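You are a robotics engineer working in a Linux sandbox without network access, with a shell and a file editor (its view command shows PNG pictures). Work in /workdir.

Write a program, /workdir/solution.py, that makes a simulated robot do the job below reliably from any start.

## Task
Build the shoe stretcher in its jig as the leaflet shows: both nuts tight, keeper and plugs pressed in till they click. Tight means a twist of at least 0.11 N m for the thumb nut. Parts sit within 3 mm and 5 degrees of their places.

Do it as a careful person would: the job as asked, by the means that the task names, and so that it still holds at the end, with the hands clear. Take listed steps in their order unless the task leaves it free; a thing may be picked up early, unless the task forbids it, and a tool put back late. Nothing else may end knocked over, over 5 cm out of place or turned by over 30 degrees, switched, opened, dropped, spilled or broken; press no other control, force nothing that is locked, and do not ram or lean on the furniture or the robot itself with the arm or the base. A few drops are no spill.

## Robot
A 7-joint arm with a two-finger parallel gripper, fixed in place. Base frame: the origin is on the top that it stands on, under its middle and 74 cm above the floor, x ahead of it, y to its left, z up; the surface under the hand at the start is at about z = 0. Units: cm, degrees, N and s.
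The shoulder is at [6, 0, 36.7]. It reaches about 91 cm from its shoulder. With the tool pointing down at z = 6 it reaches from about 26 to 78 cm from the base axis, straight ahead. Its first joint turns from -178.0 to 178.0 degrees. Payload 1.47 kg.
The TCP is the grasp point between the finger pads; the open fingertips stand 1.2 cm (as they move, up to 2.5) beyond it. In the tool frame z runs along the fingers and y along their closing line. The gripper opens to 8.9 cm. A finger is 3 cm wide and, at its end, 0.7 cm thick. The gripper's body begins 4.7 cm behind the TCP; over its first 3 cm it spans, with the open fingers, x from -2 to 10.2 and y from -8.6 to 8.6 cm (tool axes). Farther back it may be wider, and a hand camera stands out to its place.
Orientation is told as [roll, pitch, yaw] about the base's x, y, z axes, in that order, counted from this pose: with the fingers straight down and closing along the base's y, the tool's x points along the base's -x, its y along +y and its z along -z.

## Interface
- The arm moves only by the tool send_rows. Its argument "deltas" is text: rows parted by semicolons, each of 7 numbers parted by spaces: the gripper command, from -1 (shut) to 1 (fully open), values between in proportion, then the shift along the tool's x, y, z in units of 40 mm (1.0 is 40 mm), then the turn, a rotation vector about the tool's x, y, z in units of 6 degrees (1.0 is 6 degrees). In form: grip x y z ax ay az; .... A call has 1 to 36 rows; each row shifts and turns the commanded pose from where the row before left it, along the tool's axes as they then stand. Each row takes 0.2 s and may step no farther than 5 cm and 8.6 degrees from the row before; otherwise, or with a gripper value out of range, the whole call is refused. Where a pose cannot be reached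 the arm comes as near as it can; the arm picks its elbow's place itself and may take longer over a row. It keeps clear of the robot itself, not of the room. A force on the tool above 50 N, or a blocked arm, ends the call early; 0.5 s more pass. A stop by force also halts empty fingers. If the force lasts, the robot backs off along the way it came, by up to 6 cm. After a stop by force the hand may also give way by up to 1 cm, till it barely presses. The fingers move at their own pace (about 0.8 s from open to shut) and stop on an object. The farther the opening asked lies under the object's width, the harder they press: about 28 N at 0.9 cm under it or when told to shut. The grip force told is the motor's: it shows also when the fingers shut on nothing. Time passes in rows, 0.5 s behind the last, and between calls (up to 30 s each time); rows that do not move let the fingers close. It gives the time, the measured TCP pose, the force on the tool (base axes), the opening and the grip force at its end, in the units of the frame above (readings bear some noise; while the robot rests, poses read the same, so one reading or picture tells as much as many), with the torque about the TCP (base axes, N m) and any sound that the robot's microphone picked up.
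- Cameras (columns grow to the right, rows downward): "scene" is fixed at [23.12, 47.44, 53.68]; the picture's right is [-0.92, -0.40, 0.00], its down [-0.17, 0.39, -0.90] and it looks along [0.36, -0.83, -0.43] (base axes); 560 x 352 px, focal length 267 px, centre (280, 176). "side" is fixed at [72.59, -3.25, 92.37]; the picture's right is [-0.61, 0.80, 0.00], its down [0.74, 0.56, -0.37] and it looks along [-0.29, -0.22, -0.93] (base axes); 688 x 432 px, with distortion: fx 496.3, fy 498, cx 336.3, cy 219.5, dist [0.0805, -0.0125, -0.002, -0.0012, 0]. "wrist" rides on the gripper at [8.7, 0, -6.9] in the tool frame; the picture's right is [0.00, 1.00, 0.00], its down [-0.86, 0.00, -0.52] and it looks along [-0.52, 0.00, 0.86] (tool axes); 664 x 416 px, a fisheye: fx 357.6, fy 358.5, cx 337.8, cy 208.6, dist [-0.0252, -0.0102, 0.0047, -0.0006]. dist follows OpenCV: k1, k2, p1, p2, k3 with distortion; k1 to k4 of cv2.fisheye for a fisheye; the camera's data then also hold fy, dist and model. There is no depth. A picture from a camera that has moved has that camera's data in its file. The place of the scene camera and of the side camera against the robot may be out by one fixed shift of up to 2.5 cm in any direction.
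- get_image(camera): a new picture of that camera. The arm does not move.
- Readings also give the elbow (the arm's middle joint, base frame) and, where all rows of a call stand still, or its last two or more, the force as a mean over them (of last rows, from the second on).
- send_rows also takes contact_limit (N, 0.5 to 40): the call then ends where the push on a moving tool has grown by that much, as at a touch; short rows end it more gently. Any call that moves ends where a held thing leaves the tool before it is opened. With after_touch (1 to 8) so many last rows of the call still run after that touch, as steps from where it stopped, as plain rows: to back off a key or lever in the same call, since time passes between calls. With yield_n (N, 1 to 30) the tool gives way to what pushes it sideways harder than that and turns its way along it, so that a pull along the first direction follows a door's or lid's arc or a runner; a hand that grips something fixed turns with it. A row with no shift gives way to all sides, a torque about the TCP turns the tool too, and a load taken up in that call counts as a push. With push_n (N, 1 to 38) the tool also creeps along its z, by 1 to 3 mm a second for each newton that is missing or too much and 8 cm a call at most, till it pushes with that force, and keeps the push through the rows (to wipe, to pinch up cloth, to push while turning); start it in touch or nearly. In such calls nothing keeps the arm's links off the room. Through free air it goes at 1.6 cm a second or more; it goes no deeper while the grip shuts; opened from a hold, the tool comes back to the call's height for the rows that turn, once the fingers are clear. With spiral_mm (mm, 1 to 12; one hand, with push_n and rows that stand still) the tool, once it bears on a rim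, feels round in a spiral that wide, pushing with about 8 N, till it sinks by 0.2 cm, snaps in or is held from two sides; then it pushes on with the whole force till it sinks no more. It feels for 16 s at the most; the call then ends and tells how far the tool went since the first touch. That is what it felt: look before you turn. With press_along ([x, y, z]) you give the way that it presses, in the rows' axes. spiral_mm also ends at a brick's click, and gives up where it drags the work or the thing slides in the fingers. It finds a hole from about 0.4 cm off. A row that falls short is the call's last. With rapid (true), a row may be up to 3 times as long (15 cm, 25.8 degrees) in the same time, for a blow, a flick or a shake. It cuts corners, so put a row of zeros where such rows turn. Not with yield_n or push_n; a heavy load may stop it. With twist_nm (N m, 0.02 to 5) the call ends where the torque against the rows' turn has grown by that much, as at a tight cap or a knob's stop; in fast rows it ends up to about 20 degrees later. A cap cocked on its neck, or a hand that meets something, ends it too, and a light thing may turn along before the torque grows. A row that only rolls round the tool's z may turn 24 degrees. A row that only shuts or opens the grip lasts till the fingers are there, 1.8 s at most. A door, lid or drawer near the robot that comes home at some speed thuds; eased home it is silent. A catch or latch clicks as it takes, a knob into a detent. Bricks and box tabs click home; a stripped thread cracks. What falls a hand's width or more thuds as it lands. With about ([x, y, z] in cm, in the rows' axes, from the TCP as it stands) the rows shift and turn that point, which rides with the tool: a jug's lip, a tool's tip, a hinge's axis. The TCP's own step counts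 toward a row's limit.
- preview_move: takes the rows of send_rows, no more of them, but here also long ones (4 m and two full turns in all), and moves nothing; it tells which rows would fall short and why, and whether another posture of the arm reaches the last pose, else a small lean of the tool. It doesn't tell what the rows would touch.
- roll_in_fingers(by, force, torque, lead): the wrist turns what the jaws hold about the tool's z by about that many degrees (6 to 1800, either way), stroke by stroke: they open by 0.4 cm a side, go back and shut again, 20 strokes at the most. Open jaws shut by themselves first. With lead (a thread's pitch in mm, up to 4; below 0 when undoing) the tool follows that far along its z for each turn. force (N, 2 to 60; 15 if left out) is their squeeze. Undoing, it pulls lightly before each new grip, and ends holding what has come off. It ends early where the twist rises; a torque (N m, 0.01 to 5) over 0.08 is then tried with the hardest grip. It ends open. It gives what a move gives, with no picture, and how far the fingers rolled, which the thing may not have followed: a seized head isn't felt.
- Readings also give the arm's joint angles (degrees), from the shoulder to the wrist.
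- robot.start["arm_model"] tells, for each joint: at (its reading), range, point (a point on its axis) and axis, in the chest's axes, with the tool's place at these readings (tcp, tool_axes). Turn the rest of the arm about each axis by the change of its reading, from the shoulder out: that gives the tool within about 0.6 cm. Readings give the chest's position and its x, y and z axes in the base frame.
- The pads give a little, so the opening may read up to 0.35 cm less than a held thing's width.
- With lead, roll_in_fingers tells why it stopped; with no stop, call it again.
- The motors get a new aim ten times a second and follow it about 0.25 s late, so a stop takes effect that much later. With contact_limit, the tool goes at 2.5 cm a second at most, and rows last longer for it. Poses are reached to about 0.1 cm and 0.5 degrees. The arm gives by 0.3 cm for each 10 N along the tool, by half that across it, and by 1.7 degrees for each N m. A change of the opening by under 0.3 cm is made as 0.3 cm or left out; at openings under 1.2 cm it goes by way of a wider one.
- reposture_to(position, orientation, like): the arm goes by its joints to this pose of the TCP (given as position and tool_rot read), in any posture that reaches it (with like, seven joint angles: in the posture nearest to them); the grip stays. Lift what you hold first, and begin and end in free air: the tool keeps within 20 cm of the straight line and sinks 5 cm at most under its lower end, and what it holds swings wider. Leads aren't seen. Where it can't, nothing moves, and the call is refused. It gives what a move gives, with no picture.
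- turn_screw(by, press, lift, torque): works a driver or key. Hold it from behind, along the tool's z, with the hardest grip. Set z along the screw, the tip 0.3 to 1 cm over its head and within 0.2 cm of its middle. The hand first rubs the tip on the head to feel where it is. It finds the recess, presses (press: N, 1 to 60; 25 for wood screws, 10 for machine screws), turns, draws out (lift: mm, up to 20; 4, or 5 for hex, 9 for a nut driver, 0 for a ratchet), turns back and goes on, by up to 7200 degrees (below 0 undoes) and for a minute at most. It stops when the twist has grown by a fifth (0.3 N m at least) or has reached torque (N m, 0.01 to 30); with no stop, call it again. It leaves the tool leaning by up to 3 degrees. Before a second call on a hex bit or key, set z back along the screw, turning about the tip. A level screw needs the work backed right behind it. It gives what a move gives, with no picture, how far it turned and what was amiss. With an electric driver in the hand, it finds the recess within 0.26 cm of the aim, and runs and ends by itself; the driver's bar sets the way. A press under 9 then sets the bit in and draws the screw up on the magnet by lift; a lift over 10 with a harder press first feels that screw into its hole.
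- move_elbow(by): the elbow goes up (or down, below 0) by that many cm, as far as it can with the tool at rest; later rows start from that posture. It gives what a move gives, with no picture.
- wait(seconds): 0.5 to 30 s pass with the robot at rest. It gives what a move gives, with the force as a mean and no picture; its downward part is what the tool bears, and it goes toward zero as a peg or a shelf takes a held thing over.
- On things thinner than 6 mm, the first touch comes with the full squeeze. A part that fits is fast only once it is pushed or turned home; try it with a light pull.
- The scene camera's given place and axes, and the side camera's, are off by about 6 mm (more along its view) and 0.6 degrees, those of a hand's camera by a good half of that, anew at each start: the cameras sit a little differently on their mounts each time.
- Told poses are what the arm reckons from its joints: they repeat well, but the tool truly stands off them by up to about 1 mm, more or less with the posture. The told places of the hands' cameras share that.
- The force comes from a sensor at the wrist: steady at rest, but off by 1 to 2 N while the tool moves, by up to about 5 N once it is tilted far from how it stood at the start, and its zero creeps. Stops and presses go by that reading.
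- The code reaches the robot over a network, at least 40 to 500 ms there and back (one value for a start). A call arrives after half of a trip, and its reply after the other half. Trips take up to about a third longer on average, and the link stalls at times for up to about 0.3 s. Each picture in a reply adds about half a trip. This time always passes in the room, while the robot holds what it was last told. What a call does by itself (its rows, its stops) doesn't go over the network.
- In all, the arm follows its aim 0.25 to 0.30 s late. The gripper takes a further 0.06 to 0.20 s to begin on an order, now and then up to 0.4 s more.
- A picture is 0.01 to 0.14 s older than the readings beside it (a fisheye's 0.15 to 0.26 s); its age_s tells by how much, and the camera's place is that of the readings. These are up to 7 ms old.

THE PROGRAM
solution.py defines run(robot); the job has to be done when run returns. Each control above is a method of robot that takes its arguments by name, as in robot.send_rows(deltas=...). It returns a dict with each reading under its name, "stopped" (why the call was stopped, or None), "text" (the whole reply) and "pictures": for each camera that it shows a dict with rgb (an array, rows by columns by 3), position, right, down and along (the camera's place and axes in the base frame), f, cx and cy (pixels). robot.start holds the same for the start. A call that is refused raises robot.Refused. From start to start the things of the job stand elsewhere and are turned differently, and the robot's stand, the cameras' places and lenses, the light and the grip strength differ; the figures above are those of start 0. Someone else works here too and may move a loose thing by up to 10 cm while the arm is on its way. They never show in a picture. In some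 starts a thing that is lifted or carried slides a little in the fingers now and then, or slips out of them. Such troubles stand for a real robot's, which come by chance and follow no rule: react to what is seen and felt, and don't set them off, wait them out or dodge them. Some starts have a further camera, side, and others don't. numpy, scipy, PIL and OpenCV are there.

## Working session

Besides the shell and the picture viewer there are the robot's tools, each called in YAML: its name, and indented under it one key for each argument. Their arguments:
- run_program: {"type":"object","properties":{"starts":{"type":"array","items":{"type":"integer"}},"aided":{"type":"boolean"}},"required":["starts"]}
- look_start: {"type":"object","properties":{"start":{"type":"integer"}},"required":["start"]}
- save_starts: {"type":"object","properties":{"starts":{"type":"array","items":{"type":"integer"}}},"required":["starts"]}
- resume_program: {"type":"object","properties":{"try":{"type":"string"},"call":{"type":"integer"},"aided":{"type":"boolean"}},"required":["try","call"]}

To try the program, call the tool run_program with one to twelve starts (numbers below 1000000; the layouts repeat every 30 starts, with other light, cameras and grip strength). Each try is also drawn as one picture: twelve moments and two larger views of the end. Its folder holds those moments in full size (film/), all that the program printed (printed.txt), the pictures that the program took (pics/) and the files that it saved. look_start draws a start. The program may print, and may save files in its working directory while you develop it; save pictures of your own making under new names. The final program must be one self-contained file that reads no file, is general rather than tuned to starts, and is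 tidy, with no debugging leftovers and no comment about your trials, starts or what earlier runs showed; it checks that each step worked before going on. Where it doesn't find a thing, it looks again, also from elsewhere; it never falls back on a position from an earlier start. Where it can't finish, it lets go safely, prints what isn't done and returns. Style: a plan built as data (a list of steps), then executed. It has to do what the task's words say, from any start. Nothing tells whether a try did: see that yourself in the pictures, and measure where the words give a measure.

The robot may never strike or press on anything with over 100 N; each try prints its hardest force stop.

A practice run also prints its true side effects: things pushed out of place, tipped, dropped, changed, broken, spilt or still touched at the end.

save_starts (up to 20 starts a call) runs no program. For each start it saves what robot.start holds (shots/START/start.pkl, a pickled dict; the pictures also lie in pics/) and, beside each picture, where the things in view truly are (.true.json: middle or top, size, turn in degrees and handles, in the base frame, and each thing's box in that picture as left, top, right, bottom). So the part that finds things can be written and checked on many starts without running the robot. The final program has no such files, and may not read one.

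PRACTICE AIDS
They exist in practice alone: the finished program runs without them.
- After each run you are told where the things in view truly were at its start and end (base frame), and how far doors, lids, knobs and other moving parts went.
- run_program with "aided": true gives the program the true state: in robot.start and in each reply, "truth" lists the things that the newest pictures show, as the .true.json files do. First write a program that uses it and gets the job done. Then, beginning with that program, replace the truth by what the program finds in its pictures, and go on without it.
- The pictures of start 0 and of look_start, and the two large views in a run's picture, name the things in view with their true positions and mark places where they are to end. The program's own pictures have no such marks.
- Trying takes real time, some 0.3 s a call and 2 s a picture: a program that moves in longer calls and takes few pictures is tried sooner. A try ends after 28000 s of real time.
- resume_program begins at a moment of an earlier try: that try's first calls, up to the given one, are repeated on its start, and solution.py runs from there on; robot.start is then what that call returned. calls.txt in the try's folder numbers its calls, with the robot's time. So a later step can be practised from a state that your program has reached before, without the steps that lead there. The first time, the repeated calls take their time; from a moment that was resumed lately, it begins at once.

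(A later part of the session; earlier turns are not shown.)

```bash
cd /workdir/dev; cat src/50_hand.py src/55_bench.py
```

```text
# ---------------------------------------------------------------- moving the hand

GIVE = 0.03  # cm for each N along the tool


class Hand:
    """Moves the hand by rows and keeps track of where it is."""

    def __init__(self, robot):
        self.robot, self.chain = robot, Chain(robot.start)
        self.lens = Lens()
        self.asked, self.load, self.gripped, self.clicked = FULL_OPENING, np.zeros((0, 3)), 0.0, False
        self.bumps = []
        self.note(robot.start)
        self.aim, self.unloaded = self.pose, self.force

    def note(self, reply):
        self.reply = reply
        self.pose = pose(reply['position'], Rotation.from_euler('xyz', reply['tool_rot'], degrees=True).as_matrix() @ DOWN)
        self.joints, self.opening = rad(reply['joint angles']), reply['width']
        self.force = np.array(reply['ft_force'], float)
        self.clicked |= any(sound in str(reply.get('heard')) for sound in ('snap', 'click'))
        if self.gripped and (self.opening < 0.4 * self.gripped or 'left the tool' in (reply['stopped'] or '')):
            self.load, self.gripped, self.aim = np.zeros((0, 3)), 0.0, self.pose
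            raise Trouble('a part slipped out of the fingers')
        return reply

    def still(self):
        return [2 * self.asked / FULL_OPENING - 1, 0, 0, 0, 0, 0, 0]

    def rows(self, poses, step=4.0, swing=rad(8)):
        rows, last = [], self.aim
        for goal in poses:
            far, angle = gap(last, goal)
            count = max(1, math.ceil(far / step), math.ceil(angle / swing))
            for T in between(last, goal, np.arange(1, count + 1) / count):
                move = inv(last) @ T
                rows.append([self.still()[0], *move[:3, 3] / 4, *turn_of(move[:3, :3]) / rad(6)])
                last = T
        return rows

    def send(self, rows, **options):
        text = '; '.join(' '.join('%.5f' % v for v in row) for row in rows)
        return self.note(self.robot.send_rows(deltas=text, **options))

    def follow(self, poses, step=4.0, swing=rad(8), **options):
        """Goes through the poses in straight lines; tells whether it came to the last one unhindered."""
        rows = self.rows(poses, step, swing)
        for first in range(0, len(rows), 36):
            if self.send(rows[first:first + 36], **options)['stopped']:
                self.aim = self.pose
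                return False
        far, angle = gap(self.pose, poses[-1])
        arrived = far < 0.3 and angle < rad(1.5)
        self.aim = between(poses[-1], self.pose, [0.3])[0] if arrived else self.pose
        return arrived

    def rise(self, height, step=2.0):
        return self.follow([shifted(self.aim, Z * height)], step)

    def touch(self, goal, force=3.0, step=0.25):
        """Creeps toward a pose till it meets something; tells whether it did."""
        self.unloaded, self.clicked = self.force, False
        self.follow([goal], step, contact_limit=force)
        return bool(self.reply['stopped'])

    def feel_round(self):
        """From a touch on a rim, feels for the hole."""
        self.send([self.still()] * 15, push_n=8, spiral_mm=3.5, press_along=[float(v) for v in -self.pose[2, :3]])
        self.aim = self.pose

    def bear_down(self, most, floor):
        """From a touch, pushes straight down in stages till a click, a force or a height; then eases off.

        Gives the force and the position that it came to.
        The arm gives sideways under load, so each stage also takes back the drift and the side force of the last.
        """
        start, back, load = self.pose, np.zeros(2), self.force - self.unloaded
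        self.aim = aim = shifted(self.aim, -Z * GIVE * max(load[2], 0))
        for stage in range(14):
            if self.clicked or load[2] > most - 2 or self.pose[2, 3] < floor or stage and self.reply['stopped']:
                break
            more = min(most - load[2], 5.0 if stage < 2 else 8.0)
            back = back - 0.8 * ((self.pose - start)[:2, 3] - 0.6 * GIVE * load[:2])
            back, aim = back * (1 + more / max(load[2], 8.0)), shifted(aim, -Z * GIVE * more)
            rows, self.aim = self.rows([shifted(aim, np.r_[back, 0])], 0.1), shifted(aim, np.r_[back, 0])
            self.send(rows + [self.still()] * 2)
            load = self.force - self.unloaded
        if self.reply['stopped']:
            self.aim = self.pose
        reached = self.pose[:3, 3]
        self.follow([pose(reached - np.r_[0.3 * (reached[:2] - start[:2, 3]), -0.03], start[:3, :3])], 0.4)
        return load[2], reached

    def roll(self, degrees, torque, lead):
        """Turns what stands between the open jaws; gives how far the fingers rolled and whether the torque was reached."""
        reply = self.note(self.robot.roll_in_fingers(by=degrees, torque=torque, lead=lead))
        self.aim, self.asked = self.pose, self.opening
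        return abs(reply.get('fingers rolled', 0)), 'torque' in (reply['stopped'] or '')

    def unwind(self):
        """Rolls the wrist well back into its range."""
        self.follow([self.aim @ flat(0, 0, 0, np.clip(self.joints[6], -1.5, 1.5) - self.joints[6])], swing=rad(20))

    def set_opening(self, opening):
        self.asked = float(np.clip(opening, 0, FULL_OPENING))
        self.load, self.gripped = np.zeros((0, 3)), 0.0
        self.send([self.still()])

    def look(self):
        picture = self.robot.get_image(camera='wrist')['pictures']['wrist']
        return View(picture, self.pose, self.opening, self.lens)

    def hull(self, poses, q, opening):
        """For each pose and posture: points on the fingers, the load, the hand's body and the arm."""
        return np.concatenate([apply(poses, np.r_[finger_points(opening)[::3], self.load, body_points(opening)]),
                               link_points(self.chain.forward(q)[1]) - Z], 1)

    def rooms(self, poses, q, heights, opening):
        points = self.hull(poses, q, opening)
        return points[..., 2] - heights.at(points, True)

    def clearance(self, poses, q, heights, opening):
        return self.rooms(poses, q, heights, opening).min(1)

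    def exits(self, T, q, heights):
        """Free ways up from a pose, straight or toward the middle of the arm's range, each as (poses, last posture)."""
        out = T[:2, 3] - self.chain.shoulder[:2]
        radius = np.linalg.norm(out)
        slide = np.r_[unit(out) * (max(38 - radius, 8) if radius < 52 else min(66 - radius, -8)), 0]
        shifts = [(slide, slide + Z * lift) for lift in (4, 13, 28)]
        if not under_plate(apply(T, self.load)):
            shifts += [(0 * Z, Z * lift) for lift in (0, 4, 8, 13, 20, 28, 36)]
            shifts += [(Z * first, Z * lift + slide) for first, lift in ((0, 4), (2, 6), (4, 8), (8, 13), (4, 20), (8, 30))]
        ways = [[T, shifted(T, first), shifted(T, last)] for first, last in shifts]
        fine = np.concatenate([between(a, b, np.linspace(0.2, 1, 5)) for way in ways for a, b in zip(way, way[1:])])
        postures, free = self.chain.solve(fine, q, 16)
        at_first = self.rooms(T[None], q[None], heights, self.opening)
        rooms = self.rooms(fine, postures, heights, self.opening)
        free &= (rooms > np.minimum(at_first - 0.01, 0.8)).all(1) | (np.linalg.norm((fine - T)[:, :2, 3], axis=1) < 0.01)
        return [(way[1:], last) for way, last, ok in zip(ways, postures[9::10], free.reshape(-1, 10).all(1)) if ok]

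    def route(self, goal, q_goal, heights):
        """Poses that lead up, over whatever is in the way, and down to the goal; None if there are none."""
        q_now = self.chain.solve(self.aim[None], self.joints * (1, 1, 0, 1, 1, 1, 1))[0][0]
        starts = self.exits(self.aim, q_now, heights) or [([self.aim], q_now)]
        ends = self.exits(goal, q_goal, heights)
        pairs = sorted(((a, b) for a in starts for b in ends),
                       key=lambda p: gap(self.aim, p[0][0][-1])[0] + gap(goal, p[1][0][-1])[0] + max(p[0][0][-1][2, 3], p[1][0][-1][2, 3]))
        for (up, qa), (down, qb) in pairs:
            q = np.r_[[qa], joint_line(qa, qb, rad(7))]
            over = self.chain.forward(q)[0]
            if (self.clearance(over, q, heights, self.opening).min() > 2.0
                    and all(np.linalg.norm(over[:, :3, 3] - bump, axis=1).min() > 6 for bump in self.bumps)):
                way = [self.aim] + up + list(over[1:-1]) + down[::-1] + [goal]
                return [b for a, b in zip(way, way[1:]) if max(gap(a, b)) > 1e-3]
        return None

    def detour(self, goal, q_goal, heights):
        """Poses of a way to the goal that is found by trying postures at random; None if none is found.

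        A point of the robot that is close to something at either end may stay as close while it is near that end.
        """
        chain = self.chain
        poses = np.array([self.aim, goal])
        ends = chain.solve(poses, np.array([self.joints, q_goal]))[0]
        at_ends = self.hull(poses, ends, self.opening)

        def free(q):
            poses = chain.forward(q)[0]
            points, ok = self.hull(poses, q, self.opening), poses[:, 2, 2] < 0
            for wide, need in ((True, 2.0), (False, 0.5)):
                for end in at_ends:
                    need = np.where(np.linalg.norm(points - end, axis=2) < 6, np.minimum(need, end[:, 2] - heights.at(end, wide) - 0.1), need)
                ok &= (points[..., 2] - heights.at(points, wide) > need).all(1)
            return ok & [all(np.linalg.norm(T[:3, 3] - bump) > 6 for bump in self.bumps) for T in poses]

        way = joint_way(ends, free)
        return way if way is None else list(chain.forward(way)[0]) + [goal]

    def travel(self, goal, q_goal, heights, opening=None):
        """Goes to a pose through free air; an empty hand may be given an opening on the way."""
        self.straighten(heights, rad(45 if self.gripped else 28))
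        if opening is not None and abs(opening - self.asked) > 0.05:
            self.set_opening(opening)
        for _ in range(3):
            way = self.route(goal, q_goal, heights)
            if way is None:
                way = self.detour(goal, q_goal, heights)
            if way is None:
                raise Trouble('no free way for the hand')
            way = [self.aim] + way
            if len(way) == 1 or self.follow(way[1:], 3.0, rad(6)):
                return
            if self.reply['stopped']:
                self.bumps.append(self.pose[:3, 3])
                passed = np.argmin([sum(gap(self.pose, a)) + sum(gap(self.pose, b)) - sum(gap(a, b)) for a, b in zip(way, way[1:])])
                self.follow(way[passed::-1], 2.0, rad(6))
                raise Trouble('the hand has met something on its way')
            self.rise(5.0)
            self.unwind()
            self.straighten(heights, 0.0)
        raise Trouble('the hand does not come to its place')

    def straighten(self, heights, astray):
        """Takes an arm that has gone astray by this angle out into free air, and there back to the elbow-up posture."""
        q, reached = (answer[0] for answer in self.chain.solve(self.aim[None]))
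        if not reached:
            q = self.chain.solve(self.aim[None], self.joints * (1, 1, 0, 1, 1, 1, 1))[0][0]
        if abs(q - self.joints).max() < astray:
            return
        for way, last in sorted(self.exits(self.aim, q, heights), key=lambda out: gap(self.aim, out[0][-1])[0]):
            if last[1] > rad(-8) and self.clearance(way[-1][None], last[None], heights, self.opening)[0] > 7 and self.follow(way):
                with suppress(self.robot.Refused):
                    self.note(self.robot.reposture_to(position=self.reply['position'], orientation=self.reply['tool_rot'],
                                                      like=[float(a) for a in np.degrees(last)]))
                    self.aim = self.pose
                return

    def camera_poses(self, target, distance, slants, headings):
        """Tool poses from which the camera looks at the target, for each slant from the vertical and each heading."""
        slant, heading = (v.ravel() for v in np.meshgrid(slants, headings))
        axes = hand_axes(heading, rad(31.1) - slant)
        eye = target - distance * axes @ CAMERA_MOUNT[:3, 2]
        return pose(eye - axes @ CAMERA_MOUNT[:3, 3], axes)


# ---------------------------------------------------------------- what is known of the bench

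SMALL = {'red': [SLEEVE], 'steel': [LINK], 'brass': [NUT, KEEPER, SPACER], 'black': [PLUG, KNURLED_NUT]}
LEAST_SCORE = {HEEL: 4.8, TOES[1]: 4.4, TOES[-1]: 4.4}


@dataclass(eq=False)
class Thing:
    shape: Shape
    pose: np.ndarray
    score: float = 0.0
    fitted: bool = False
    home: bool = False
    presses: int = 0

    @property
    def middle(self):
        return apply(self.pose, self.shape.centre)

    def pieces(self, but=()):
        return [apply(self.pose, piece) for k, (piece, _) in enumerate(self.shape.pieces) if k not in but]

    def distance(self, points):
        """How far points lie from the thing's box."""
        local, corners = apply(inv(self.pose), points), self.shape.points
        return np.linalg.norm(local - np.clip(local, corners.min(0), corners.max(0)), axis=-1)


class Bench:
    """The jig, the fixtures round it and the things that lie about."""

    def __init__(self, jig, board, leaflet):
        self.jig, self.board, self.leaflet, self.things = jig, board, leaflet, []
        self.ground = Heights()
        self.ground.add(apply(jig, prism(JIG_OUTLINE, 0, JIG_TOP)))
        for pocket in POCKETS:
            self.ground.add(apply(jig, prism(pocket, 0, 0)), POCKET_FLOOR, sunk=True)
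        for piece, _ in BOARD.pieces:
            self.ground.add(apply(board, piece))
        for hole in BOARD.holes:
            self.ground.add(apply(board, hole + ring(0.45, 0, 8)), 1.0, sunk=True)
        self.fixtures = self.ground.plus(robot_stand() + leaflet_steps(leaflet) + [apply(jig, piece) for piece in NEXT_JOB + [WALL]])

    def greys(self):
        """Pieces that cover the jig's pockets and the leaflet, which in the shade look much like a plug."""
        return ([apply(self.jig, prism(pocket, POCKET_FLOOR, JIG_TOP)) for pocket in POCKETS]
                + [apply(self.leaflet, box((x, x + 3), ys, [0]) @ LEAN.T) for x in range(-21, 21, 3) for ys in ((0, 4), (4, 10))])

    @property
    def floor(self):
        """What a loose thing may rest on."""
        return self.ground.plus(piece for thing in self.things if thing.fitted for piece in thing.pieces())

    def heights(self, *without):
        return self.fixtures.plus(piece for thing in self.things if thing not in without for piece in thing.pieces())

    def exposed(self, thing):
        """A thing's shape with only those marks that no part fitted to it covers."""
        covers = [apply(inv(thing.pose) @ t.pose, t.shape.points) for t in self.things if t.fitted and t.shape not in LEAST_SCORE]

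        def free(point):
            return all(np.linalg.norm(points - point, axis=1).min() > 1.1 for points in covers)

        return replace(thing.shape, holes=[hole for hole in thing.shape.holes if free(hole)],
                       pieces=[(piece, colour if free(piece.mean(0)) else None) for piece, colour in thing.shape.pieces])

    def holds(self, points):
        """Whether points lie in this job's part of the bench."""
        x, y, _ = apply(inv(self.jig), points).T
        along, behind, _ = apply(inv(self.leaflet), points).T
        return (x > -48.5) & (x < 45.5) & (y > -33) & (y < 43) & ((behind < 0) | (abs(along) > 21))

    def loose(self, *shapes):
        return sorted((t for t in self.things if t.shape in shapes and not t.fitted), key=lambda t: -t.score)

    def on_jig(self):
        """The loose parts that lie on the jig or over it, the biggest first."""
        def over(thing):
            x, y, _ = apply(inv(self.jig) @ thing.pose, thing.shape.points).T
            return ((abs(x) < 16.8) & (abs(y) < 5.8)).any()

        return sorted((t for t in self.things if t.shape.grips and not t.fitted and over(t)), key=lambda t: -t.shape.size)

    def things_at(self, point):
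        return [thing for thing in self.things if thing.shape not in (SPINDLE, LINK) and thing.distance(point) < 0.25]

    def scene(self, colour):
        """The surroundings in which to look for loose small things of a colour."""
        others = [thing for thing in self.things if thing.fitted or thing.shape not in SMALL[colour]]
        hidden = [piece for thing in others for piece, (_, own) in zip(thing.pieces(), thing.shape.pieces)
                  if own == colour or own == 'steel' and colour == 'black' or own and thing.shape is SPINDLE]
        return Scene(self.floor, self.heights(*(t for t in self.things if t.shape not in LEAST_SCORE)), hidden)

    def notice_big(self, views):
        """Adds the spindle, the toe halves and the heel block where they are not known and the pictures show them."""
        known = [thing.shape for thing in self.things]
        if not views:
            return
        if SPINDLE not in known:
            T, agreed = find_spindle(views, self.holds)
            if agreed > 0.35:
                self.things.append(Thing(SPINDLE, T, agreed))
        for shapes in ([toe for toe in TOES.values() if toe not in known], [HEEL] * (HEEL not in known)):
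            for score, shape, T in find_by_holes(shapes, views, self.floor, self.holds) if shapes else []:
                if score > LEAST_SCORE[shape] and not self.loose(shape) and not self.things_at(apply(T, shape.centre)):
                    self.things.append(Thing(shape, T, score))

    def notice_small(self, views, centre=None, radius=np.inf, but=None):
        """Renews the loose small things round a centre from the pictures; without a centre, only adds to them."""
        def wanted(points):
            return self.holds(points) & (True if centre is None else np.linalg.norm((points - centre)[:, :2], axis=1) < radius)

        if not views:
            return
        if centre is not None:
            heights, eyes = self.heights(), np.array([view.eye for view in views])
            for thing in self.loose(*sum(SMALL.values(), [])):
                top = thing.middle + Z * 0.5
                if (thing is not but and wanted(top[None])[0] and all(view.sees(top + ring(1.2, 0, 4)).all() for view in views)
                        and in_sight(heights, top, eyes, 1.6).all()):
                    self.things.remove(thing)
        for colour, shapes in SMALL.items():
            for shape, T, agreed in spot_small(shapes, views, self.scene(colour), wanted):
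                middle = apply(T, shape.centre)
                if not self.things_at(middle) and all(np.linalg.norm(t.middle - middle) > 1.3 for t in self.things):
                    self.things.append(Thing(shape, T, agreed))
```

```bash
cd /workdir/dev; cat src/60_grasp.py src/70_eye.py
```

```text
# ---------------------------------------------------------------- choosing a grasp

SLIDES = (0, -0.6, 0.6, -1.15, 1.15)
STEEPEST = rad(76)
# The play of each open finger, the margin kept round the fingers, and what such a grasp costs.
PLAYS = ((0.7, 0.1, 0.0), (0.4, 0.1, 0.4), (0.24, 0.1, 1.0), (0.16, 0.1, 2.0), (1.3, 0.1, 2.5), (0.5, -0.03, 3.0), (0.2, -0.03, 4.0))


@dataclass
class Grasp:
    """The tool's poses, postures and openings where it takes a thing and where it lets go."""
    cost: float
    grip: Grip
    pick: np.ndarray
    q_pick: np.ndarray
    opening: float
    put: np.ndarray
    q_put: np.ndarray
    release: float
    drop: float


def pinches(grip, up):
    """Tool poses that take a grip, in the frame of a thing in which `up` is the vertical; and a cost for each."""
    if grip.around is None:
        closings = np.array([grip.across, -grip.across])
    else:
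        level = np.cross(grip.around, up)
        first = unit(level) if np.linalg.norm(level) > 0.03 else Y
        closings = turn(rad(np.arange(0, 360, 15))[:, None] * grip.around) @ first
    closings = closings[(abs(closings @ up) < 0.55) & (abs(closings[:, 2]) < 0.95)]
    y = np.repeat(closings, 72, 0)
    pitch = np.tile(rad(np.arange(0, 360, 5)), len(closings))[:, None]
    down = unit(y * y[:, 2:] - Z)
    z = np.cos(pitch) * down + np.sin(pitch) * np.cross(y, down)
    axes = np.stack([np.cross(y, z), y, z], -1)[z @ up < -0.3]
    offsets = np.array([(slide, 0, depth - tip_depth(grip.width)) for depth in grip.depths for slide in SLIDES])
    costs = np.array([1.2 * abs(slide) + 1.5 * abs(depth - grip.depths[0]) + 12 * max(0.1 - depth, 0) + grip.rough
                      for depth in grip.depths for slide in SLIDES])
    tools = pose(np.array(grip.centre) + offsets @ np.swapaxes(axes, 1, 2), axes[:, None])
    return tools.reshape(-1, 4, 4), np.tile(costs, len(axes))


def lean_cost(ups):
    """From the vertical in the tool's frame: grows as the tool leans, and faster as its closing line leaves the level."""
    return (np.arccos(np.clip(-ups[..., 2], -1, 1)) / rad(40)) ** 2 + (ups[..., 1] / 0.3) ** 2


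def level_costs(poses, holds, width, lean):
    """For each hold: its least lean cost at one of a thing's poses; infinite if it leans too far or dips into the table."""
    rows = np.unique(poses[:, 2].round(3), axis=0)[:, None, None] @ holds
    tips = np.c_[box((-1.5, 1.5), (-width / 2 - 0.7, width / 2 + 0.7), [tip_depth(width)]), np.ones(4)]
    free = ((rows[:, :, 0] @ tips.T).min(-1) > 0.12) & (rows[:, :, 0, 2] < -np.cos(lean))
    return np.where(free, lean_cost(rows[:, :, 0]), np.inf).min(0)


def widest_play(tools, grip, open_heights, shut_heights):
    """For each tool pose: the widest opening at which the fingers are free, and its cost, infinite if there is none."""
    openings, costs = np.zeros(len(tools)), np.full(len(tools), np.inf)
    left = np.flatnonzero(shut_heights.room(apply(tools, finger_points(grip.width + 0.5, grip.width + 0.4, -0.03))) > 0)
    for play, margin, cost in PLAYS:
        opening = max(grip.width + 2 * play, 1.3)
        free = np.minimum(open_heights.room(apply(tools[left], finger_points(opening, None, margin))),
                          shut_heights.room(apply(tools[left], finger_points(opening, grip.width + 0.4 - 3 * margin, margin)))) > margin + 0.03
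        openings[left[free]], costs[left[free]] = opening, cost
        left = left[~free]
    return openings, costs


def arm_cost(chain, tools, width, heights):
    """For each tool pose: the posture, and its cost, infinite where the arm can't take it or meets something."""
    q, reached = chain.solve(tools)
    reached &= chain.solve(shifted(tools, Z * 6.0), q, 8)[1]
    room = np.minimum(heights.room(apply(tools, body_points(width + 1.0)), True),
                      heights.room(link_points(chain.forward(q)[1]), True) - 0.5)
    costs = np.maximum(2 - room, 0) + 2 * np.maximum(abs(q[:, 6]) - rad(140), 0) + 8 * np.maximum(q[:, 3] - rad(155), 0)
    return q, np.where(reached & (room > 0.4), costs, np.inf)


def choose_grasp(chain, heights, thing, goals, rough=False, drop=0.0, lean=STEEPEST):
    """The best grasp that takes a thing to one of the goal poses, among `heights` that leave the thing out; or None.

    The hand may let go `drop` above the goal, and lean by up to `lean` there.
    """
    best, whole = None, heights.plus(thing.pieces())
    for grip in (grip for grip in thing.shape.grips if rough or not grip.rough):
        holds, costs = pinches(grip, thing.pose[2, :3])
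        costs = (costs + 0.6 * level_costs(thing.pose[None], holds, grip.width, STEEPEST)
                 + (0.6 if rough else 2.0) * level_costs(goals, holds, grip.width, lean))
        order, rest = np.argsort(costs)[:np.isfinite(costs).sum()], heights.plus(thing.pieces(grip.pieces))
        for first in range(0, len(order), 150):
            batch = order[first:first + 150]
            if best and costs[batch[0]] > best.cost:
                break
            picks = thing.pose @ holds[batch]
            openings, total = widest_play(picks, grip, whole, rest)
            free = np.flatnonzero(np.isfinite(total))
            if not len(free):
                continue
            q, strain = arm_cost(chain, picks[free], grip.width, whole)
            total = total[free] + costs[batch[free]] + strain
            for k in np.argsort(total):
                if total[k] < (best.cost if best else np.inf):
                    puts = goals @ holds[batch[free[k]]]
                    leaning = lean_cost(puts[:, 2])
                    puts = puts[leaning < leaning.min() + 0.3]
                    releases, extra = widest_play(shifted(puts, Z * drop), grip, heights, heights)
                    fit_in = np.flatnonzero(np.isfinite(extra))
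                    if not len(fit_in):
                        continue
                    q_put, strain = arm_cost(chain, puts[fit_in], grip.width, heights)
                    extra = 0.5 * extra[fit_in] + strain + 0.05 * abs(q_put - q[k]).sum(1)
                    m = extra.argmin()
                    if total[k] + extra[m] < (best.cost if best else np.inf):
                        best = Grasp(total[k] + extra[m], grip, picks[free[k]], q[k], openings[free[k]],
                                     puts[fit_in[m]], q_put[m], releases[fit_in[m]], drop)
    return best


def choose_push(chain, heights, point, along):
    """The pose and posture in which the shut fingertips press down on a point, lying along a line if they can."""
    yaw, pitch, roll = (v.ravel() for v in np.meshgrid(HEADINGS, rad([0, -15, 15, -30, 30]), rad([0, -12, 12, -24, 24])))
    axes = hand_axes(yaw, pitch, roll)
    tips = np.c_[1.5 * np.sign(-axes[:, 2, 0].round(3)), 0.7 * np.sign(-axes[:, 2, 1].round(3)), np.full(len(yaw), tip_depth(0))]
    tools = pose(point - (axes @ tips[..., None])[..., 0], axes)
    q, costs = arm_cost(chain, tools, 0.0, heights)
    costs += 3 * abs(pitch) + 2 * abs(roll) + 0.3 * abs(axes[:, :, 1] @ along) + 0.1 * abs(q[:, 6])
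    costs[heights.room(apply(tools, finger_points(0))) < 0.15] = np.inf
    if not np.isfinite(costs.min()):
        raise Trouble('no way to press')
    return tools[costs.argmin()], q[costs.argmin()]


def choose_nudge(chain, heights, thing, ahead):
    """How the shut fingertips can slide a hemmed-in small thing into the open: tool pose, posture and shift; or None."""
    body = thing.middle + 0.7 * (apply(thing.pose, thing.shape.points) - thing.middle)
    floor, fingers = apply(thing.pose, thing.shape.points)[:, 2].min(), finger_points(0, margin=0.05)

    def hemmed(point):
        around = point * (1, 1, 0) + np.r_[ring(1.8, floor + 0.4), ring(2.8, floor + 0.4), ring(5.5, floor + 8)]
        return (around[:, 2] < heights.at(around)).mean()

    pushes = [(3 * hemmed(thing.middle + length * way) + 0.03 * length, length, way)
              for way in turn((ahead + HEADINGS)[:, None] * Z)[:, :, 0] for length in (3, 5, 8, 12, 16, 20, 25)
              if heights.room(np.concatenate([body + s * way for s in np.arange(0.5, length + 1, 0.5)])) > 0]
    for cost, length, way in sorted(pushes, key=lambda push: push[0]):
        if cost - 0.03 * length > 3 * hemmed(thing.middle) - 0.4:
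            continue
        yaw, pitch, roll = (v.ravel() for v in np.meshgrid(math.atan2(way[1], way[0]) + HEADINGS[::6],
                                                           rad([0, -20, 20, -40, 40]), rad([0, -15, 15, -30, 30, -45, 45])))
        axes = hand_axes(yaw, pitch, roll)
        points = fingers @ np.swapaxes(axes, 1, 2)
        rise = points[..., 2] - points[..., 2].min(1, keepdims=True)
        tips = (points * (rise < 0.6)[..., None]).sum(1) / (rise < 0.6).sum(1)[:, None]
        front = np.where(rise < 2.0, (points - tips[:, None]) @ way, 0).max(1)
        behind = ((thing.middle - body) @ way).max() / 0.7 + 0.4
        tools = pose((thing.middle - tips - (front + behind)[:, None] * way) * (1, 1, 0)
                     + Z * (floor + 0.25 - points[..., 2].min(1, keepdims=True)), axes)
        costs = abs(pitch) + abs(roll) + 0.3 * abs(axes[:, :, 0] @ way)
        offsets = box([0], (0, -0.3, 0.3, -0.6, 0.6), (0, 0.3)) @ np.array([way, np.cross(Z, way), Z])
        tools = shifted(tools, offsets[:, None]).reshape(-1, 4, 4)
        shift, costs = (length + 0.4) * way, (costs + np.linalg.norm(offsets, axis=1)[:, None]).ravel()
        for share in np.linspace(0, 1, 2 * length):
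            free = heights.room(apply(shifted(tools, share * shift), fingers)) > 0.1
            tools, costs = tools[free], costs[free]
        for share in (1, 0.75, 0.5, 0.25, 0) if len(tools) else ():
            q, strain = arm_cost(chain, shifted(tools, share * shift), -1.0, heights)
            costs += strain / 5
        if np.isfinite(costs).any():
            return tools[costs.argmin()], q[costs.argmin()], shift
    return None


def equivalents(shape, T):
    """All poses in which a shape fills the same place as at T."""
    spins = [flat(0, 0, 0, yaw) for yaw in rad(np.arange(0, 360, 15))] if shape.round else [np.eye(4)]
    return np.array([T @ spin @ flip for spin in spins for flip in shape.alike])


def nearest_like(shape, seat, T):
    """Of the poses in which a shape fills the seat, the one that is turned least from T."""
    poses = [seat @ flip for flip in shape.alike]
    if shape.round:
        poses = [P @ flat(0, 0, 0, yaw_of(inv(P) @ T)) for P in poses]
    return min(poses, key=lambda P: gap(P, T)[1])


def resting(shape, tilt, yaws):
    """Poses in which a shape rests on the plane z = 0 with its centre over the origin."""
    rotations = turn(yaws[:, None] * Z) @ turn(Y * rad(tilt))
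    return pose(-(rotations @ shape.centre) * (1, 1, 0) - Z * (shape.points @ rotations[0, 2]).min(), rotations)


def lay_bys(bench, thing, tilt, shoulder):
    """Poses on free stretches of the table, within easy reach, where a thing can wait."""
    heights = bench.heights(thing)
    heights.add(apply(bench.jig, box((-22, 19), (-8, 8), [1])))
    room = Heights(cells=cv2.distanceTransform(np.uint8(heights.cells < 0.05), cv2.DIST_L2, 5) * Heights.CELL)
    edge = thing.shape.size + 3
    spots = apply(bench.jig, box(np.arange(edge - 50, 42, 2.0), np.arange(edge - 35, 20, 2.0), [0]))
    radius = np.linalg.norm((spots - shoulder)[:, :2], axis=1)
    usual = 0.12 * np.maximum(abs(radius - 50) - 6, 0) + 0.02 * np.linalg.norm(spots - thing.middle, axis=1)
    goals = []
    for T in resting(thing.shape, tilt, rad(np.arange(0, 360, 30))):
        free = room.at(spots[:, None] + apply(T, thing.shape.points[::3])).min(1)
        costs = np.where((free > 2.0) & (radius > 30) & (radius < 68), usual + 0.35 * np.maximum(7 - free, 0), np.inf)
        order = np.argsort(costs)[:60]
        goals += [shifted(T, spots[k]) for k in order[thinned(spots[order], 6.0)[:3]] if np.isfinite(costs[k])]
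    return np.array([like for goal in goals for like in equivalents(thing.shape, goal)])


# ---------------------------------------------------------------- looking for things

HEADINGS = rad(np.arange(0, 360, 15))
SEARCH_SPOTS = [(-25, 8), (0, 8), (25, 8), (22, -17), (-24, -16), (-32, 28), (32, 28), (0, -19), (-44, 4), (0, 18)]


class Scout:
    """Takes pictures with the hand's camera and keeps the bench's record up to date."""

    def __init__(self, hand):
        self.hand, self.bench, self.dismissed = hand, None, []

    def peer(self, point, heights, distances, slants, others=()):
        """A picture of a point, from the first distance and slant if possible, and from another side than `others`."""
        hand = self.hand
        tools = np.concatenate([hand.camera_poses(point, distance, rad(slants), HEADINGS) for distance in distances])
        costs = np.repeat(0.25 * np.arange(len(distances)), len(tools) // len(distances))
        costs += np.tile(0.3 * np.arange(len(slants)), len(tools) // len(slants))
        eyes = apply(tools, [CAMERA_MOUNT[:3, 3]])[:, 0]
        for other in others:
            along = unit(eyes - point) @ unit(other.eye - point)
            costs += 4 * np.maximum(along - np.cos(rad(1.1 * slants[0] + 10)), 0)
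        q, reached = hand.chain.solve(tools)
        costs += 0.08 * abs(q - hand.joints).sum(1) + 2.0 * ~in_sight(heights, point, eyes, 1.6) + 2 * np.maximum(abs(q[:, 6]) - 2.5, 0)
        costs += 2 * np.maximum(-q[:, 1], 0) + (1.5 * ~in_sight(self.bench.ground, point, eyes, 0.5) if self.bench else 0)
        free = np.flatnonzero(reached)
        free = free[hand.clearance(tools[free], q[free], heights, FULL_OPENING) > 1.5] if len(free) else free
        best = free[np.argsort(costs[free])]
        for plan, k in [(hand.route, k) for k in best[:6]] + [(hand.detour, k) for k in best[:1]]:
            if plan(tools[k], q[k], heights) is not None:
                hand.travel(tools[k], q[k], heights, FULL_OPENING)
                return hand.look()
        return None

    def pictures(self, point, count, distances, slants, heights=None):
        views, heights = [], heights or self.bench.heights()
        for _ in range(count):
            view = self.peer(point, heights, distances, slants, views)
            views += [view] if view else []
        return views

    def overview(self, point, heights=None):
        return self.pictures(point, 1, (43, 48, 36), (0, 10, 20, 30, 40, 50), heights)

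    def survey(self):
        """Finds the jig, the board and the leaflet, sets the camera right, and notes what lies about."""
        hand, unknown = self.hand, Heights(27.5).plus(robot_stand())
        hand.rise(max(32 - hand.pose[2, 3], 0.5))
        views, jig, ahead = [], None, hand.chain.azimuth(hand.pose)
        for swing in (0, -0.8, 0.8, -1.6, 1.6, 0.4, -0.4):
            if jig is None:
                views += self.overview(hand.chain.shoulder * (1, 1, 0) + 45 * turn(Z * (ahead + swing))[:, 0], unknown)
                jig = spot_jig(views)
        if jig is None:
            raise Trouble('the jig is not to be seen')
        unknown.add(apply(jig, WALL))
        for x, y in SEARCH_SPOTS[:3]:
            views += self.overview(apply(jig, (x, y, 0)), unknown)
        jig = calibrate(views, jig, hand.lens)
        board = find_fixture(BOARD, jig, views, np.arange(0, 14, 0.7), np.arange(12, 19, 0.5))
        leaflet = find_fixture(LEAFLET, jig, views, np.arange(-12, 8, 1.0), np.arange(20, 30, 0.5))
        if board is None or leaflet is None:
            raise Trouble('the parts board or the leaflet is not to be seen')
        cautious = Bench(jig, board, leaflet).fixtures
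        cautious.cells = np.maximum(cautious.cells, 5.5)
        close = self.pictures(apply(jig, (0, 0, JIG_TOP)), 2, (21, 24, 28), (20, 10, 30), cautious)
        views += close
        self.bench = Bench(calibrate(views, jig, hand.lens), board, leaflet)
        hand.lens.greys = self.bench.greys()
        self.bench.notice_big(views)
        self.bench.notice_small(views)

    def inspect(self, thing):
        """Measures a loose thing from close by and tells whether it is there; forgets it if not."""
        bench, point = self.bench, thing.middle

        def near(points):
            return thing.distance(points) < 2.5

        if thing.shape is SPINDLE:
            views = self.pictures(point, 2, (24, 28, 34), (30, 20, 40, 50))
            T, score = find_spindle(views, near) if views else (None, 0)
            shape, found = SPINDLE, score > 0.35
        elif thing.shape in LEAST_SCORE:
            views = self.pictures(point, 2, (20, 24, 30), (25, 15, 35, 45, 55))
            kin = [HEEL] if thing.shape is HEEL else list(TOES.values())
            score, shape, T = (views and find_by_holes(kin, views, bench.floor, near) or [(0, thing.shape, None)])[0]
            found = score > LEAST_SCORE[shape]
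        else:
            slants = (30, 20, 40, 50) if thing.shape is LINK else (57, 48, 38, 28)
            views = self.pictures(point, 2, (16, 19, 23, 28), slants)
            colour = thing.shape.colour
            shape, T, score = find_small(SMALL[colour], point, views, bench.scene(colour), fine=True)
            twins = [other for other in bench.things_at(apply(T, shape.centre)) if other is not thing] if shape else []
            found = score > 0.4 and not any(other.fitted or other.shape in LEAST_SCORE for other in twins)
            bench.things = [other for other in bench.things if not (found and other in twins)]
        if found:
            T = levelled(shape, T, views, bench.floor) if shape in LEAST_SCORE else settled(shape, T, bench.floor)
            thing.shape, thing.pose, thing.score = shape, T, score
        else:
            bench.things.remove(thing)
        if views:
            bench.notice_small(views, point, thing.shape.size + 5, but=thing)
        return found

    def find(self, shape, choose):
        """A loose thing of this shape, freshly measured. Looks about until it has one."""
        bench, spots = self.bench, [apply(self.bench.jig, (x, y, 0)) for x, y in SEARCH_SPOTS[3:] + SEARCH_SPOTS]
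        while spots:
            doubts = {thing: sum(thing.distance(point) < 0.3 for point in self.dismissed) for thing in bench.loose(shape)}
            fewest = min(doubts.values(), default=2)
            if fewest < 2 and len(self.dismissed) < 25:
                thing = choose([thing for thing in doubts if doubts[thing] == fewest])
                point = thing.middle
                if self.inspect(thing) and thing.shape is shape:
                    return thing
                self.dismissed.append(point)
                spots.insert(0, point * (1, 1, 0))
            views = self.overview(spots.pop(0))
            if views:
                bench.notice_big(views)
                bench.notice_small(views)
        self.dismissed.clear()
        raise Trouble('no %s to be found' % shape.name)
```

```bash
cd /workdir/dev; cat src/80_build.py
```

```text
# ---------------------------------------------------------------- the plan

@dataclass
class Step:
    """One part to fit. `seat` gives its place from the poses of the `carriers`: the jig or earlier steps' parts.

    Heights over the seat: the part meets its guides at `entry` and is safely in them at `caught`.
    The fingers must have room at one of `drops`, the lower the better.
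    """
    name: str
    shape: Shape
    carriers: tuple
    seat: callable
    finish: str
    entry: float
    caught: float
    drops: tuple = (0.0,)


def at(x, y, z):
    return lambda carrier: flat(*apply(carrier, (x, y, z)), yaw_of(carrier))


def spindle_seat(left, right, heel):
    middle = (apply(left, TOES[1].holes[1]) + apply(right, TOES[-1].holes[1])) / 2
    ahead = middle - heel[:3, 3]
    return flat(*middle[:2], POCKET_FLOOR + 3.38, math.atan2(ahead[1], ahead[0])) @ flat(-9.97, 0)


def link_seat(left, right):
    a, b = apply(left, (5.55, -0.5, 2.78)), apply(right, (5.55, 0.5, 2.78))
    return flat(*(a + b) / 2, math.atan2(b[0] - a[0], a[1] - b[1]))


JIG, LEFT, RIGHT, BACK = 'jig', 'left toe half', 'right toe half', 'heel block'
PLAN = [
    Step(LEFT, TOES[1], (JIG,), at(6.75, 2.7, POCKET_FLOOR), 'lay', 0.4, 0.24),
    Step(RIGHT, TOES[-1], (JIG,), at(6.75, -2.7, POCKET_FLOOR), 'lay', 0.4, 0.24),
    Step(BACK, HEEL, (JIG,), at(-12.78, 0, POCKET_FLOOR), 'lay', 0.4, 0.24),
    Step('spindle', SPINDLE, (LEFT, RIGHT, BACK), spindle_seat, 'lay', 2.7, 0.35),
    Step('keeper', KEEPER, (BACK,), at(0.9, 0, 3.72), 'press', 0.95, 0.7, (-0.08, 0.4)),
    Step('toe link', LINK, (LEFT, RIGHT), link_seat, 'lay', 1.55, 0.9, (0.4,)),
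    Step('left nut', NUT, (LEFT,), at(5.55, -0.5, 3.18), 'screw', 1.15, 0.75, (0.35,)),
    Step('right nut', NUT, (RIGHT,), at(5.55, 0.5, 3.18), 'screw', 1.15, 0.75, (0.35,)),
    Step('left instep plug', PLUG, (LEFT,), at(-3.03, -0.49, 3.3), 'press', 0.9, 0.72, (-0.14, 0.35)),
    Step('right instep plug', PLUG, (RIGHT,), at(-3.03, 0.49, 3.3), 'press', 0.9, 0.72, (-0.14, 0.35)),
    Step('left front plug', PLUG, (LEFT,), at(2.17, -0.1, 1.9), 'press', 0.9, 0.72, (-0.14, 0.35)),
    Step('right front plug', PLUG, (RIGHT,), at(2.17, 0.1, 1.9), 'press', 0.9, 0.72, (-0.14, 0.35)),
]
ATTEMPTS = 7
TAPS = box(*[np.linspace(-0.48, 0.48, 25)] * 2, [0])
TAP_PUSH, TAP_REACH = 11.0, 0.12
HELD_PUSH, HARDEST_PUSH = 30.0, 44.0
NUT_TORQUE, NUT_LEAD, NUT_TRAVEL = 0.18, 0.75, 0.45


# ---------------------------------------------------------------- handling things

def squared(held, grip):
    """A thing's pose in the tool's frame once the jaws have centred it and turned it square to them."""
    if grip.around is None:
        across = held[:3, :3] @ grip.across
        swing = np.cross(across, Y * np.sign(across[1]))
    else:
        around = held[:3, :3] @ grip.around
        swing = np.cross(around, unit(around * (1, 0, 1)))
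    centre = apply(held, grip.centre)
    return pose(centre * (1, 0, 1), turn(swing)) @ shifted(held, -centre)


class Handler:
    """Picks things up and sets them down. `held` is the pose of `thing` in the tool's frame."""

    def __init__(self, robot):
        self.hand = Hand(robot)
        self.scout = Scout(self.hand)
        self.thing = self.grasp = self.held = None
        self.troubled = []

    @property
    def bench(self):
        return self.scout.bench

    def troubles_at(self, thing):
        return sum(np.linalg.norm(thing.middle - point) < 1.5 for point in self.troubled)

    def take(self, thing, grasp):
        hand, shape, self.thing, self.grasp = self.hand, thing.shape, thing, grasp
        hand.travel(shifted(grasp.pick, Z * 3.0), grasp.q_pick, self.bench.heights(), grasp.opening)
        seen, agreed = fit(shape, thing.pose, [hand.look()], np.r_[0.06, 0.06, 0.02, 0.002, 0.002, 0.005], (0.3, 0.2, 0.12))
        if agreed < 0.3 and not self.troubles_at(thing):
            raise Trouble('the %s is no longer where it was' % shape.name)
        if agreed >= 0.3:
            grasp.pick, thing.pose = seen @ inv(thing.pose) @ grasp.pick, seen
        hand.follow([shifted(grasp.pick, Z * 1.5)], 1.0)
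        if not hand.follow([grasp.pick], 0.5, contact_limit=6) and gap(hand.pose, grasp.pick)[0] > 0.3:
            raise Trouble('the fingers do not come down round the %s' % shape.name)
        hand.set_opening(0)
        if not -0.55 < hand.opening - grasp.grip.width < 0.25:
            hand.set_opening(grasp.opening)
            raise Trouble('the fingers missed the %s' % shape.name)
        self.held = squared(inv(hand.pose) @ thing.pose, grasp.grip)
        hand.load, hand.gripped = apply(self.held, shape.points), hand.opening
        hand.rise(2.0, 1.0)

    def look_in_hand(self):
        """Measures the held thing, which may have slid in the fingers; gives the picture, with the thing left out."""
        view, shape = self.hand.look(), self.thing.shape
        swing = 0.005 if shape.size > 3.5 else 0.03
        firm, slid = (fit(shape, view.hand @ self.held, [view], spread, reaches, view.hand[:3, :3]) for spread, reaches in (
            (np.r_[0.05, 0.02, 0.05, 0.003, swing, 0.003], (0.3, 0.2, 0.12)),
            (np.r_[0.25, 0.02, 0.4, 0.003, 0.2, 0.003], (0.9, 0.6, 0.4, 0.3, 0.2, 0.12))))
        T = slid[0] if slid[1] > firm[1] + 0.1 else firm[0]
        self.held = inv(view.hand) @ T
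        self.hand.load = apply(self.held, shape.points)
        view.cover([apply(T, piece) for piece, _ in shape.pieces])
        return view

    def let_go(self, opening):
        self.thing.pose = self.hand.pose @ self.held
        self.hand.set_opening(opening)

    def set_down(self, put, q, opening):
        self.hand.travel(shifted(put, Z * 1.8), q, self.bench.heights(self.thing))
        self.hand.touch(shifted(put, -Z * 0.25), 4)
        self.let_go(opening)
        self.hand.rise(3.0)

    def put_aside(self, thing, next_grasp=None):
        """Lays a freshly measured thing on the free table, more upright if it can, and so that `next_grasp` is a good one."""
        chain, heights, now = self.hand.chain, self.bench.heights(thing), np.degrees(tilt_of(thing.pose))
        for tilt in [tilt for tilt in thing.shape.lays if tilt < now - 20] + [min(thing.shape.rests, key=lambda rest: abs(rest - now))]:
            goals, choices = lay_bys(self.bench, thing, tilt, chain.shoulder), []
            while len(goals) and len(choices) < 7:
                grasp = choose_grasp(chain, heights, thing, goals, rough=True)
                if grasp is None:
                    break
                goal = grasp.put @ inv(grasp.pick) @ thing.pose
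                later = getattr(next_grasp(goal), 'cost', 99.0) if next_grasp and tilt < 60 else 0.0
                choices.append((grasp.cost + later, grasp))
                axis = 2 if thing.shape.round else 0
                goals = goals[(goals[:, :3, axis] @ goal[:3, axis] < 0.95) & (later > 2.0)]
            if choices:
                grasp = min(choices, key=lambda choice: choice[0])[1]
                self.take(thing, grasp)
                return self.set_down(grasp.put, grasp.q_put, grasp.release)
        self.thing = thing
        if not self.nudge(thing):
            raise Trouble('no way to take the %s' % thing.shape.name)

    def nudge(self, thing):
        """Slides a hemmed-in small thing into the open with the shut fingertips; tells whether there is a way to."""
        hand, bench, self.thing = self.hand, self.bench, thing
        push = thing.shape.size < 3.5 and choose_nudge(hand.chain, bench.heights(thing), thing, yaw_of(bench.jig))
        if push:
            tool, q, shift = push
            hand.travel(shifted(tool, Z * 3.0), q, bench.heights(), 0.0)
            if not hand.touch(tool, 6, 0.5) or gap(hand.pose, tool)[0] < 0.3:
                hand.touch(shifted(hand.aim, shift), 10, 0.5)
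            thing.pose = shifted(thing.pose, (hand.pose - tool)[:3, 3] * (1, 1, 0))
            hand.follow([shifted(hand.aim, -0.3 * unit(shift))])
            hand.rise(3.0)
        return bool(push)

    def free_hand(self):
        """Puts what the hand holds back where it came from, or else down where it is, and lifts the hand."""
        hand = self.hand
        try:
            hand.rise(3.5)
            if hand.gripped:
                self.set_down(self.grasp.pick, self.grasp.q_pick, self.grasp.opening)
        except Trouble:
            if hand.gripped:
                hand.gripped = 0.0
                hand.touch(shifted(hand.aim, -Z * hand.aim[2, 3]), 4)
                self.let_go(hand.opening + 0.8)
                hand.rise(3.5)

    def recover(self):
        """After a trouble: frees the hand, forgets where the thing in work was, and looks round there and where it happened."""
        places = [self.hand.pose[:3, 3] * (1, 1, 0)]
        self.free_hand()
        bench, thing, self.thing = self.bench, self.thing, None
        if thing and thing in bench.things and not thing.fitted:
            self.troubled.append(thing.middle)
            bench.things.remove(thing)
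            places = np.array([thing.middle * (1, 1, 0)] + places)
            for spot in places[thinned(places, 8.0)]:
                views = self.scout.pictures(spot, 2, (30, 36, 43), (25, 15, 35, 45))
                bench.notice_big(views)
                bench.notice_small(views, spot, 12)


# ---------------------------------------------------------------- doing the steps

class Builder(Handler):
    """Carries out the plan's steps. `fitted` holds each step's part from when it is in its guides."""

    def __init__(self, robot):
        super().__init__(robot)
        self.fitted = {}

    def seat(self, step):
        return step.seat(*(self.bench.jig if name == JIG else self.fitted[name].pose for name in step.carriers))

    def remeasure(self, names, views, shift):
        """Refines the poses of the jig or of wooden parts in their pockets, which may have moved by about `shift`."""
        for name in names:
            if name == JIG:
                self.bench.jig = fit_jig(views, self.bench.jig, (0.2, 0.12))
            else:
                part = self.fitted[name]
                T = fit(self.bench.exposed(part), part.pose, views, shift * np.r_[1, 1, 0.7, 1e-3, 1e-3, 0.06], (0.3, 0.2, 0.12))[0]
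                part.pose = flat(*T[:2, 3], POCKET_FLOOR, yaw_of(T))

    def grasp_for(self, step, thing, *ignored):
        heights, goals = self.bench.heights(thing, *ignored), equivalents(step.shape, self.seat(step))
        grasps = [choose_grasp(self.hand.chain, heights, thing, goals, drop=drop, lean=rad(40)) for drop in step.drops]
        return min(filter(None, grasps), key=lambda grasp: grasp.cost + 1.5 * grasp.drop, default=None)

    def litter(self, step):
        """Loose parts that are in a step's way: all that lie on the jig while the big parts go in, later those on the seat."""
        seat = Thing(step.shape, self.seat(step))
        return [thing for thing in self.bench.on_jig() if thing.shape is not step.shape and self.troubles_at(thing) < 2
                and (step.shape.size > 3.5 or seat.distance(thing.middle) < thing.shape.size)]

    def prepare(self, step):
        """Clears what is in the way and brings the step's part where it can be taken; gives the part and the grasp."""
        bench = self.bench
        for _ in range(12):
            litter = self.litter(step)
            if litter:
                if self.scout.inspect(litter[0]) and litter[0] in self.litter(step):
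                    self.put_aside(litter[0])
                continue
            thing = self.scout.find(step.shape, lambda things: min(things, key=self.troubles_at))
            if self.troubles_at(thing) % 3 == 2 and thing.shape is not LINK and self.nudge(thing):
                continue
            grasp = self.grasp_for(step, thing)
            if grasp:
                return thing, grasp
            others = [t for t in bench.things if t.shape.grips and not t.fitted and t is not thing]
            grasp = self.grasp_for(step, thing, *others)
            if grasp:
                fingers = apply(np.array([grasp.pick, grasp.put]), finger_points(grasp.opening)).reshape(-1, 3)
                thing = min(others, key=lambda t: t.distance(fingers).min())
                if self.scout.inspect(thing):
                    self.put_aside(thing)
            else:
                self.put_aside(thing, lambda goal: self.grasp_for(step, Thing(thing.shape, goal), thing))
        raise Trouble('the %s cannot be got at' % step.name)

    def slide_in(self, step, put):
        """Lowers a big part, and feels round with it if it stops short; tells whether it is in its guides."""
        hand = self.hand
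        hand.follow([shifted(put, Z * (step.entry + 0.45))], 1.0)
        hand.touch(shifted(put, -Z * 0.25))
        if hand.pose[2, 3] - put[2, 3] > step.caught:
            hand.feel_round()
        return hand.pose[2, 3] - put[2, 3] < step.caught + 0.05

    def tap_in(self, step, put):
        """Pushes a small part down at the likeliest spot round its place, then at the next, till it sinks into its guides."""
        hand, touches, ends = self.hand, [], []
        nearby = np.linalg.norm(TAPS[:, None] - TAPS, axis=2) < TAP_REACH + 0.03
        sunk, safe = 0.0, step.caught - 0.1
        for _ in range(12):
            chance = np.exp(-0.5 * (TAPS ** 2).sum(1) / 0.16 ** 2)
            for end in ends:
                chance[np.linalg.norm((TAPS - end)[:, :2], axis=1) < TAP_REACH] *= 10 if end[2] < sunk else 0.1
            spot = shifted(put, TAPS[(nearby @ chance).argmax()])
            hand.follow([shifted(spot, Z * (max(touches, default=step.entry) + 0.4))], 0.5)
            hand.touch(shifted(spot, -Z * 0.25), step=0.15)
            touches.append(hand.pose[2, 3] - put[2, 3])
            if not safe < touches[-1] < step.entry + 0.5:
                return touches[-1] <= safe
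            ends.append(hand.bear_down(TAP_PUSH, put[2, 3] + safe)[1] - put[:3, 3])
            sunk = max(np.percentile(touches, 70) - 0.55 * (step.entry - step.caught), safe)
            if ends[-1][2] < sunk or hand.clicked:
                return True
            hand.rise(0.5)
        return False

    def insert(self, step):
        """Brings the held part into its guides; gives the tool's pose for the part in its seat."""
        hand, put = self.hand, self.grasp.put
        hand.travel(shifted(put, Z * (step.entry + 1.6)), self.grasp.q_put, self.bench.heights(self.thing))
        for _ in range(3):
            self.remeasure(step.carriers, [self.look_in_hand()], 0.08)
            put = nearest_like(step.shape, self.seat(step), hand.pose @ self.held) @ inv(self.held)
            if gap(put, self.grasp.put)[1] > rad(25):
                raise Trouble('the %s has turned in the fingers' % step.name)
            hand.follow([shifted(put, Z * (step.entry + 1.0))], 1.0)
            if (self.slide_in if step.shape.size > 3.5 else self.tap_in)(step, put):
                return put
            hand.rise(0.6)
            hand.follow([shifted(put, Z * (step.entry + 2.2))], 1.0)
        raise Trouble('the %s does not go into its place' % step.name)

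    def place(self, step):
        """Fetches a step's part and leaves it in its guides, pressed in if that is asked and the fingers have room."""
        self.take(*self.prepare(step))
        put = self.insert(step)
        if step.finish == 'press':
            self.hand.bear_down(HELD_PUSH, put[2, 3] + self.grasp.drop - 0.02)
        self.let_go(self.grasp.release)
        self.thing.fitted, self.fitted[step.name] = True, self.thing
        self.thing.home = step.finish == 'lay' or step.finish == 'press' and self.hand.clicked
        self.hand.rise(3.0)

    def press(self, step, part):
        """Presses a part that stands in its holes with the shut fingertips; tells whether it is felt to be home."""
        hand, seat = self.hand, self.seat(step)
        top = np.r_[part.middle[:2], seat[2, 3] + step.shape.points[:, 2].max()]
        tool, q = choose_push(hand.chain, self.bench.heights(part), top, seat[:3, 1])
        hand.travel(shifted(tool, Z * 2.4), q, self.bench.heights())
        hand.set_opening(0)
        hand.touch(shifted(tool, -Z * 0.35))
        part.presses, home = part.presses + 1, False
        if hand.pose[2, 3] - tool[2, 3] < step.entry + 0.05:
            load, reached = hand.bear_down(HARDEST_PUSH, tool[2, 3] - 0.4)
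            home = hand.clicked or load > HARDEST_PUSH - 5 and reached[2] - tool[2, 3] < 0.12
        hand.rise(3.0)
        return home

    def screw(self, step, part):
        """Runs a nut that stands on its stud down, and tells whether it is tight."""
        hand, seat, grip = self.hand, self.seat(step), NUT.grips[0]
        height = np.clip(part.middle[2] - 0.5 - seat[2, 3], 0, NUT_TRAVEL)
        point = np.r_[part.middle[:2], seat[2, 3] + 0.2 + tip_depth(grip.width)]
        tools = pose(point, hand_axes(HEADINGS))
        q, costs = arm_cost(hand.chain, tools, grip.width, self.bench.heights())
        best = (costs + abs(q[:, 6])).argmin()
        hand.travel(shifted(tools[best], Z * 3.0), q[best], self.bench.heights(), grip.width + 1.2)
        stops = 0
        for _ in range(7):
            upright = pose(point + Z * height, hand_axes(yaw_of(hand.pose @ pose(rotation=DOWN))))
            hand.follow([upright], 0.5, contact_limit=6)
            rolled, tight = hand.roll(720, NUT_TORQUE, NUT_LEAD)
            height = max(height - 0.1 * NUT_LEAD * rolled / 360, 0)
            stops = stops + 1 if tight and rolled < 30 else int(tight)
            if stops == 2 or not (rolled or tight):
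                break
        hand.rise(3.0)
        hand.unwind()
        return stops == 2

    def check(self, step):
        """Looks at a step's part, and raises Trouble unless it is home in its seat."""
        part, views = self.fitted[step.name], []
        wooden, fast = step.shape in LEAST_SCORE, part.home and step.finish != 'lay'
        for distances, slants in (((18, 22, 27), (35, 25, 45)), ((24, 28, 32), (45, 20, 55))):
            views += self.scout.pictures(part.middle, 2, np.add(distances, step.shape.size / 2), slants)
            self.remeasure([name for name in step.carriers if name != JIG], views, 0.15)
            seat = nearest_like(step.shape, self.seat(step), part.pose)
            T, agreed = fit(step.shape, seat, views, np.r_[0.5, 0.5, 0.5, [0.02 if step.shape.size > 3.5 else 0.1] * 3])
            off, angle = apply(T, step.shape.centre) - apply(seat, step.shape.centre), gap(T, seat)[1]
            guided = agreed > 0.45 and np.linalg.norm(off[:2]) < 0.3 and angle < rad(4 if step.shape.size > 3.5 else 12)
            if guided and off[2] < 0.27 and part.home:
                part.pose = flat(*T[:2, 3], POCKET_FLOOR, yaw_of(T)) if wooden else seat
                return
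            if guided and not part.home:
                break
        if fast and not guided:
            return
        part.pose, part.home, self.thing = T, False, part
        if not guided or step.finish == 'lay' or part.presses >= 2:
            part.fitted, part.presses = False, 0
            del self.fitted[step.name]
        raise Trouble('the %s is not home' % step.name)

    def do(self, step):
        if step.name not in self.fitted:
            self.place(step)
        part = self.fitted[step.name]
        if not part.home:
            part.home = {'press': self.press, 'screw': self.screw}[step.finish](step, part)
        self.check(step)

    def persist(self, action):
        """Tries an action until it works; gives the last trouble if it never does."""
        for _ in range(ATTEMPTS):
            try:
                return action()
            except (Trouble, self.hand.robot.Refused) as trouble:
                last = trouble
            with suppress(Trouble, self.hand.robot.Refused):
                self.recover()
        return last


def run(robot):
    builder, left = Builder(robot), list(PLAN)
    trouble = builder.persist(builder.scout.survey)
    while left and not trouble:
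        trouble = builder.persist(lambda: builder.do(left[0]))
        left = left if trouble else left[1:]
    builder.free_hand()
    builder.hand.rise(6.0)
    if trouble:
        print('Stopped: %s. Not done: %s.' % (trouble, ', '.join(step.name for step in left)))
    else:
        print('The shoe stretcher is built.')
```

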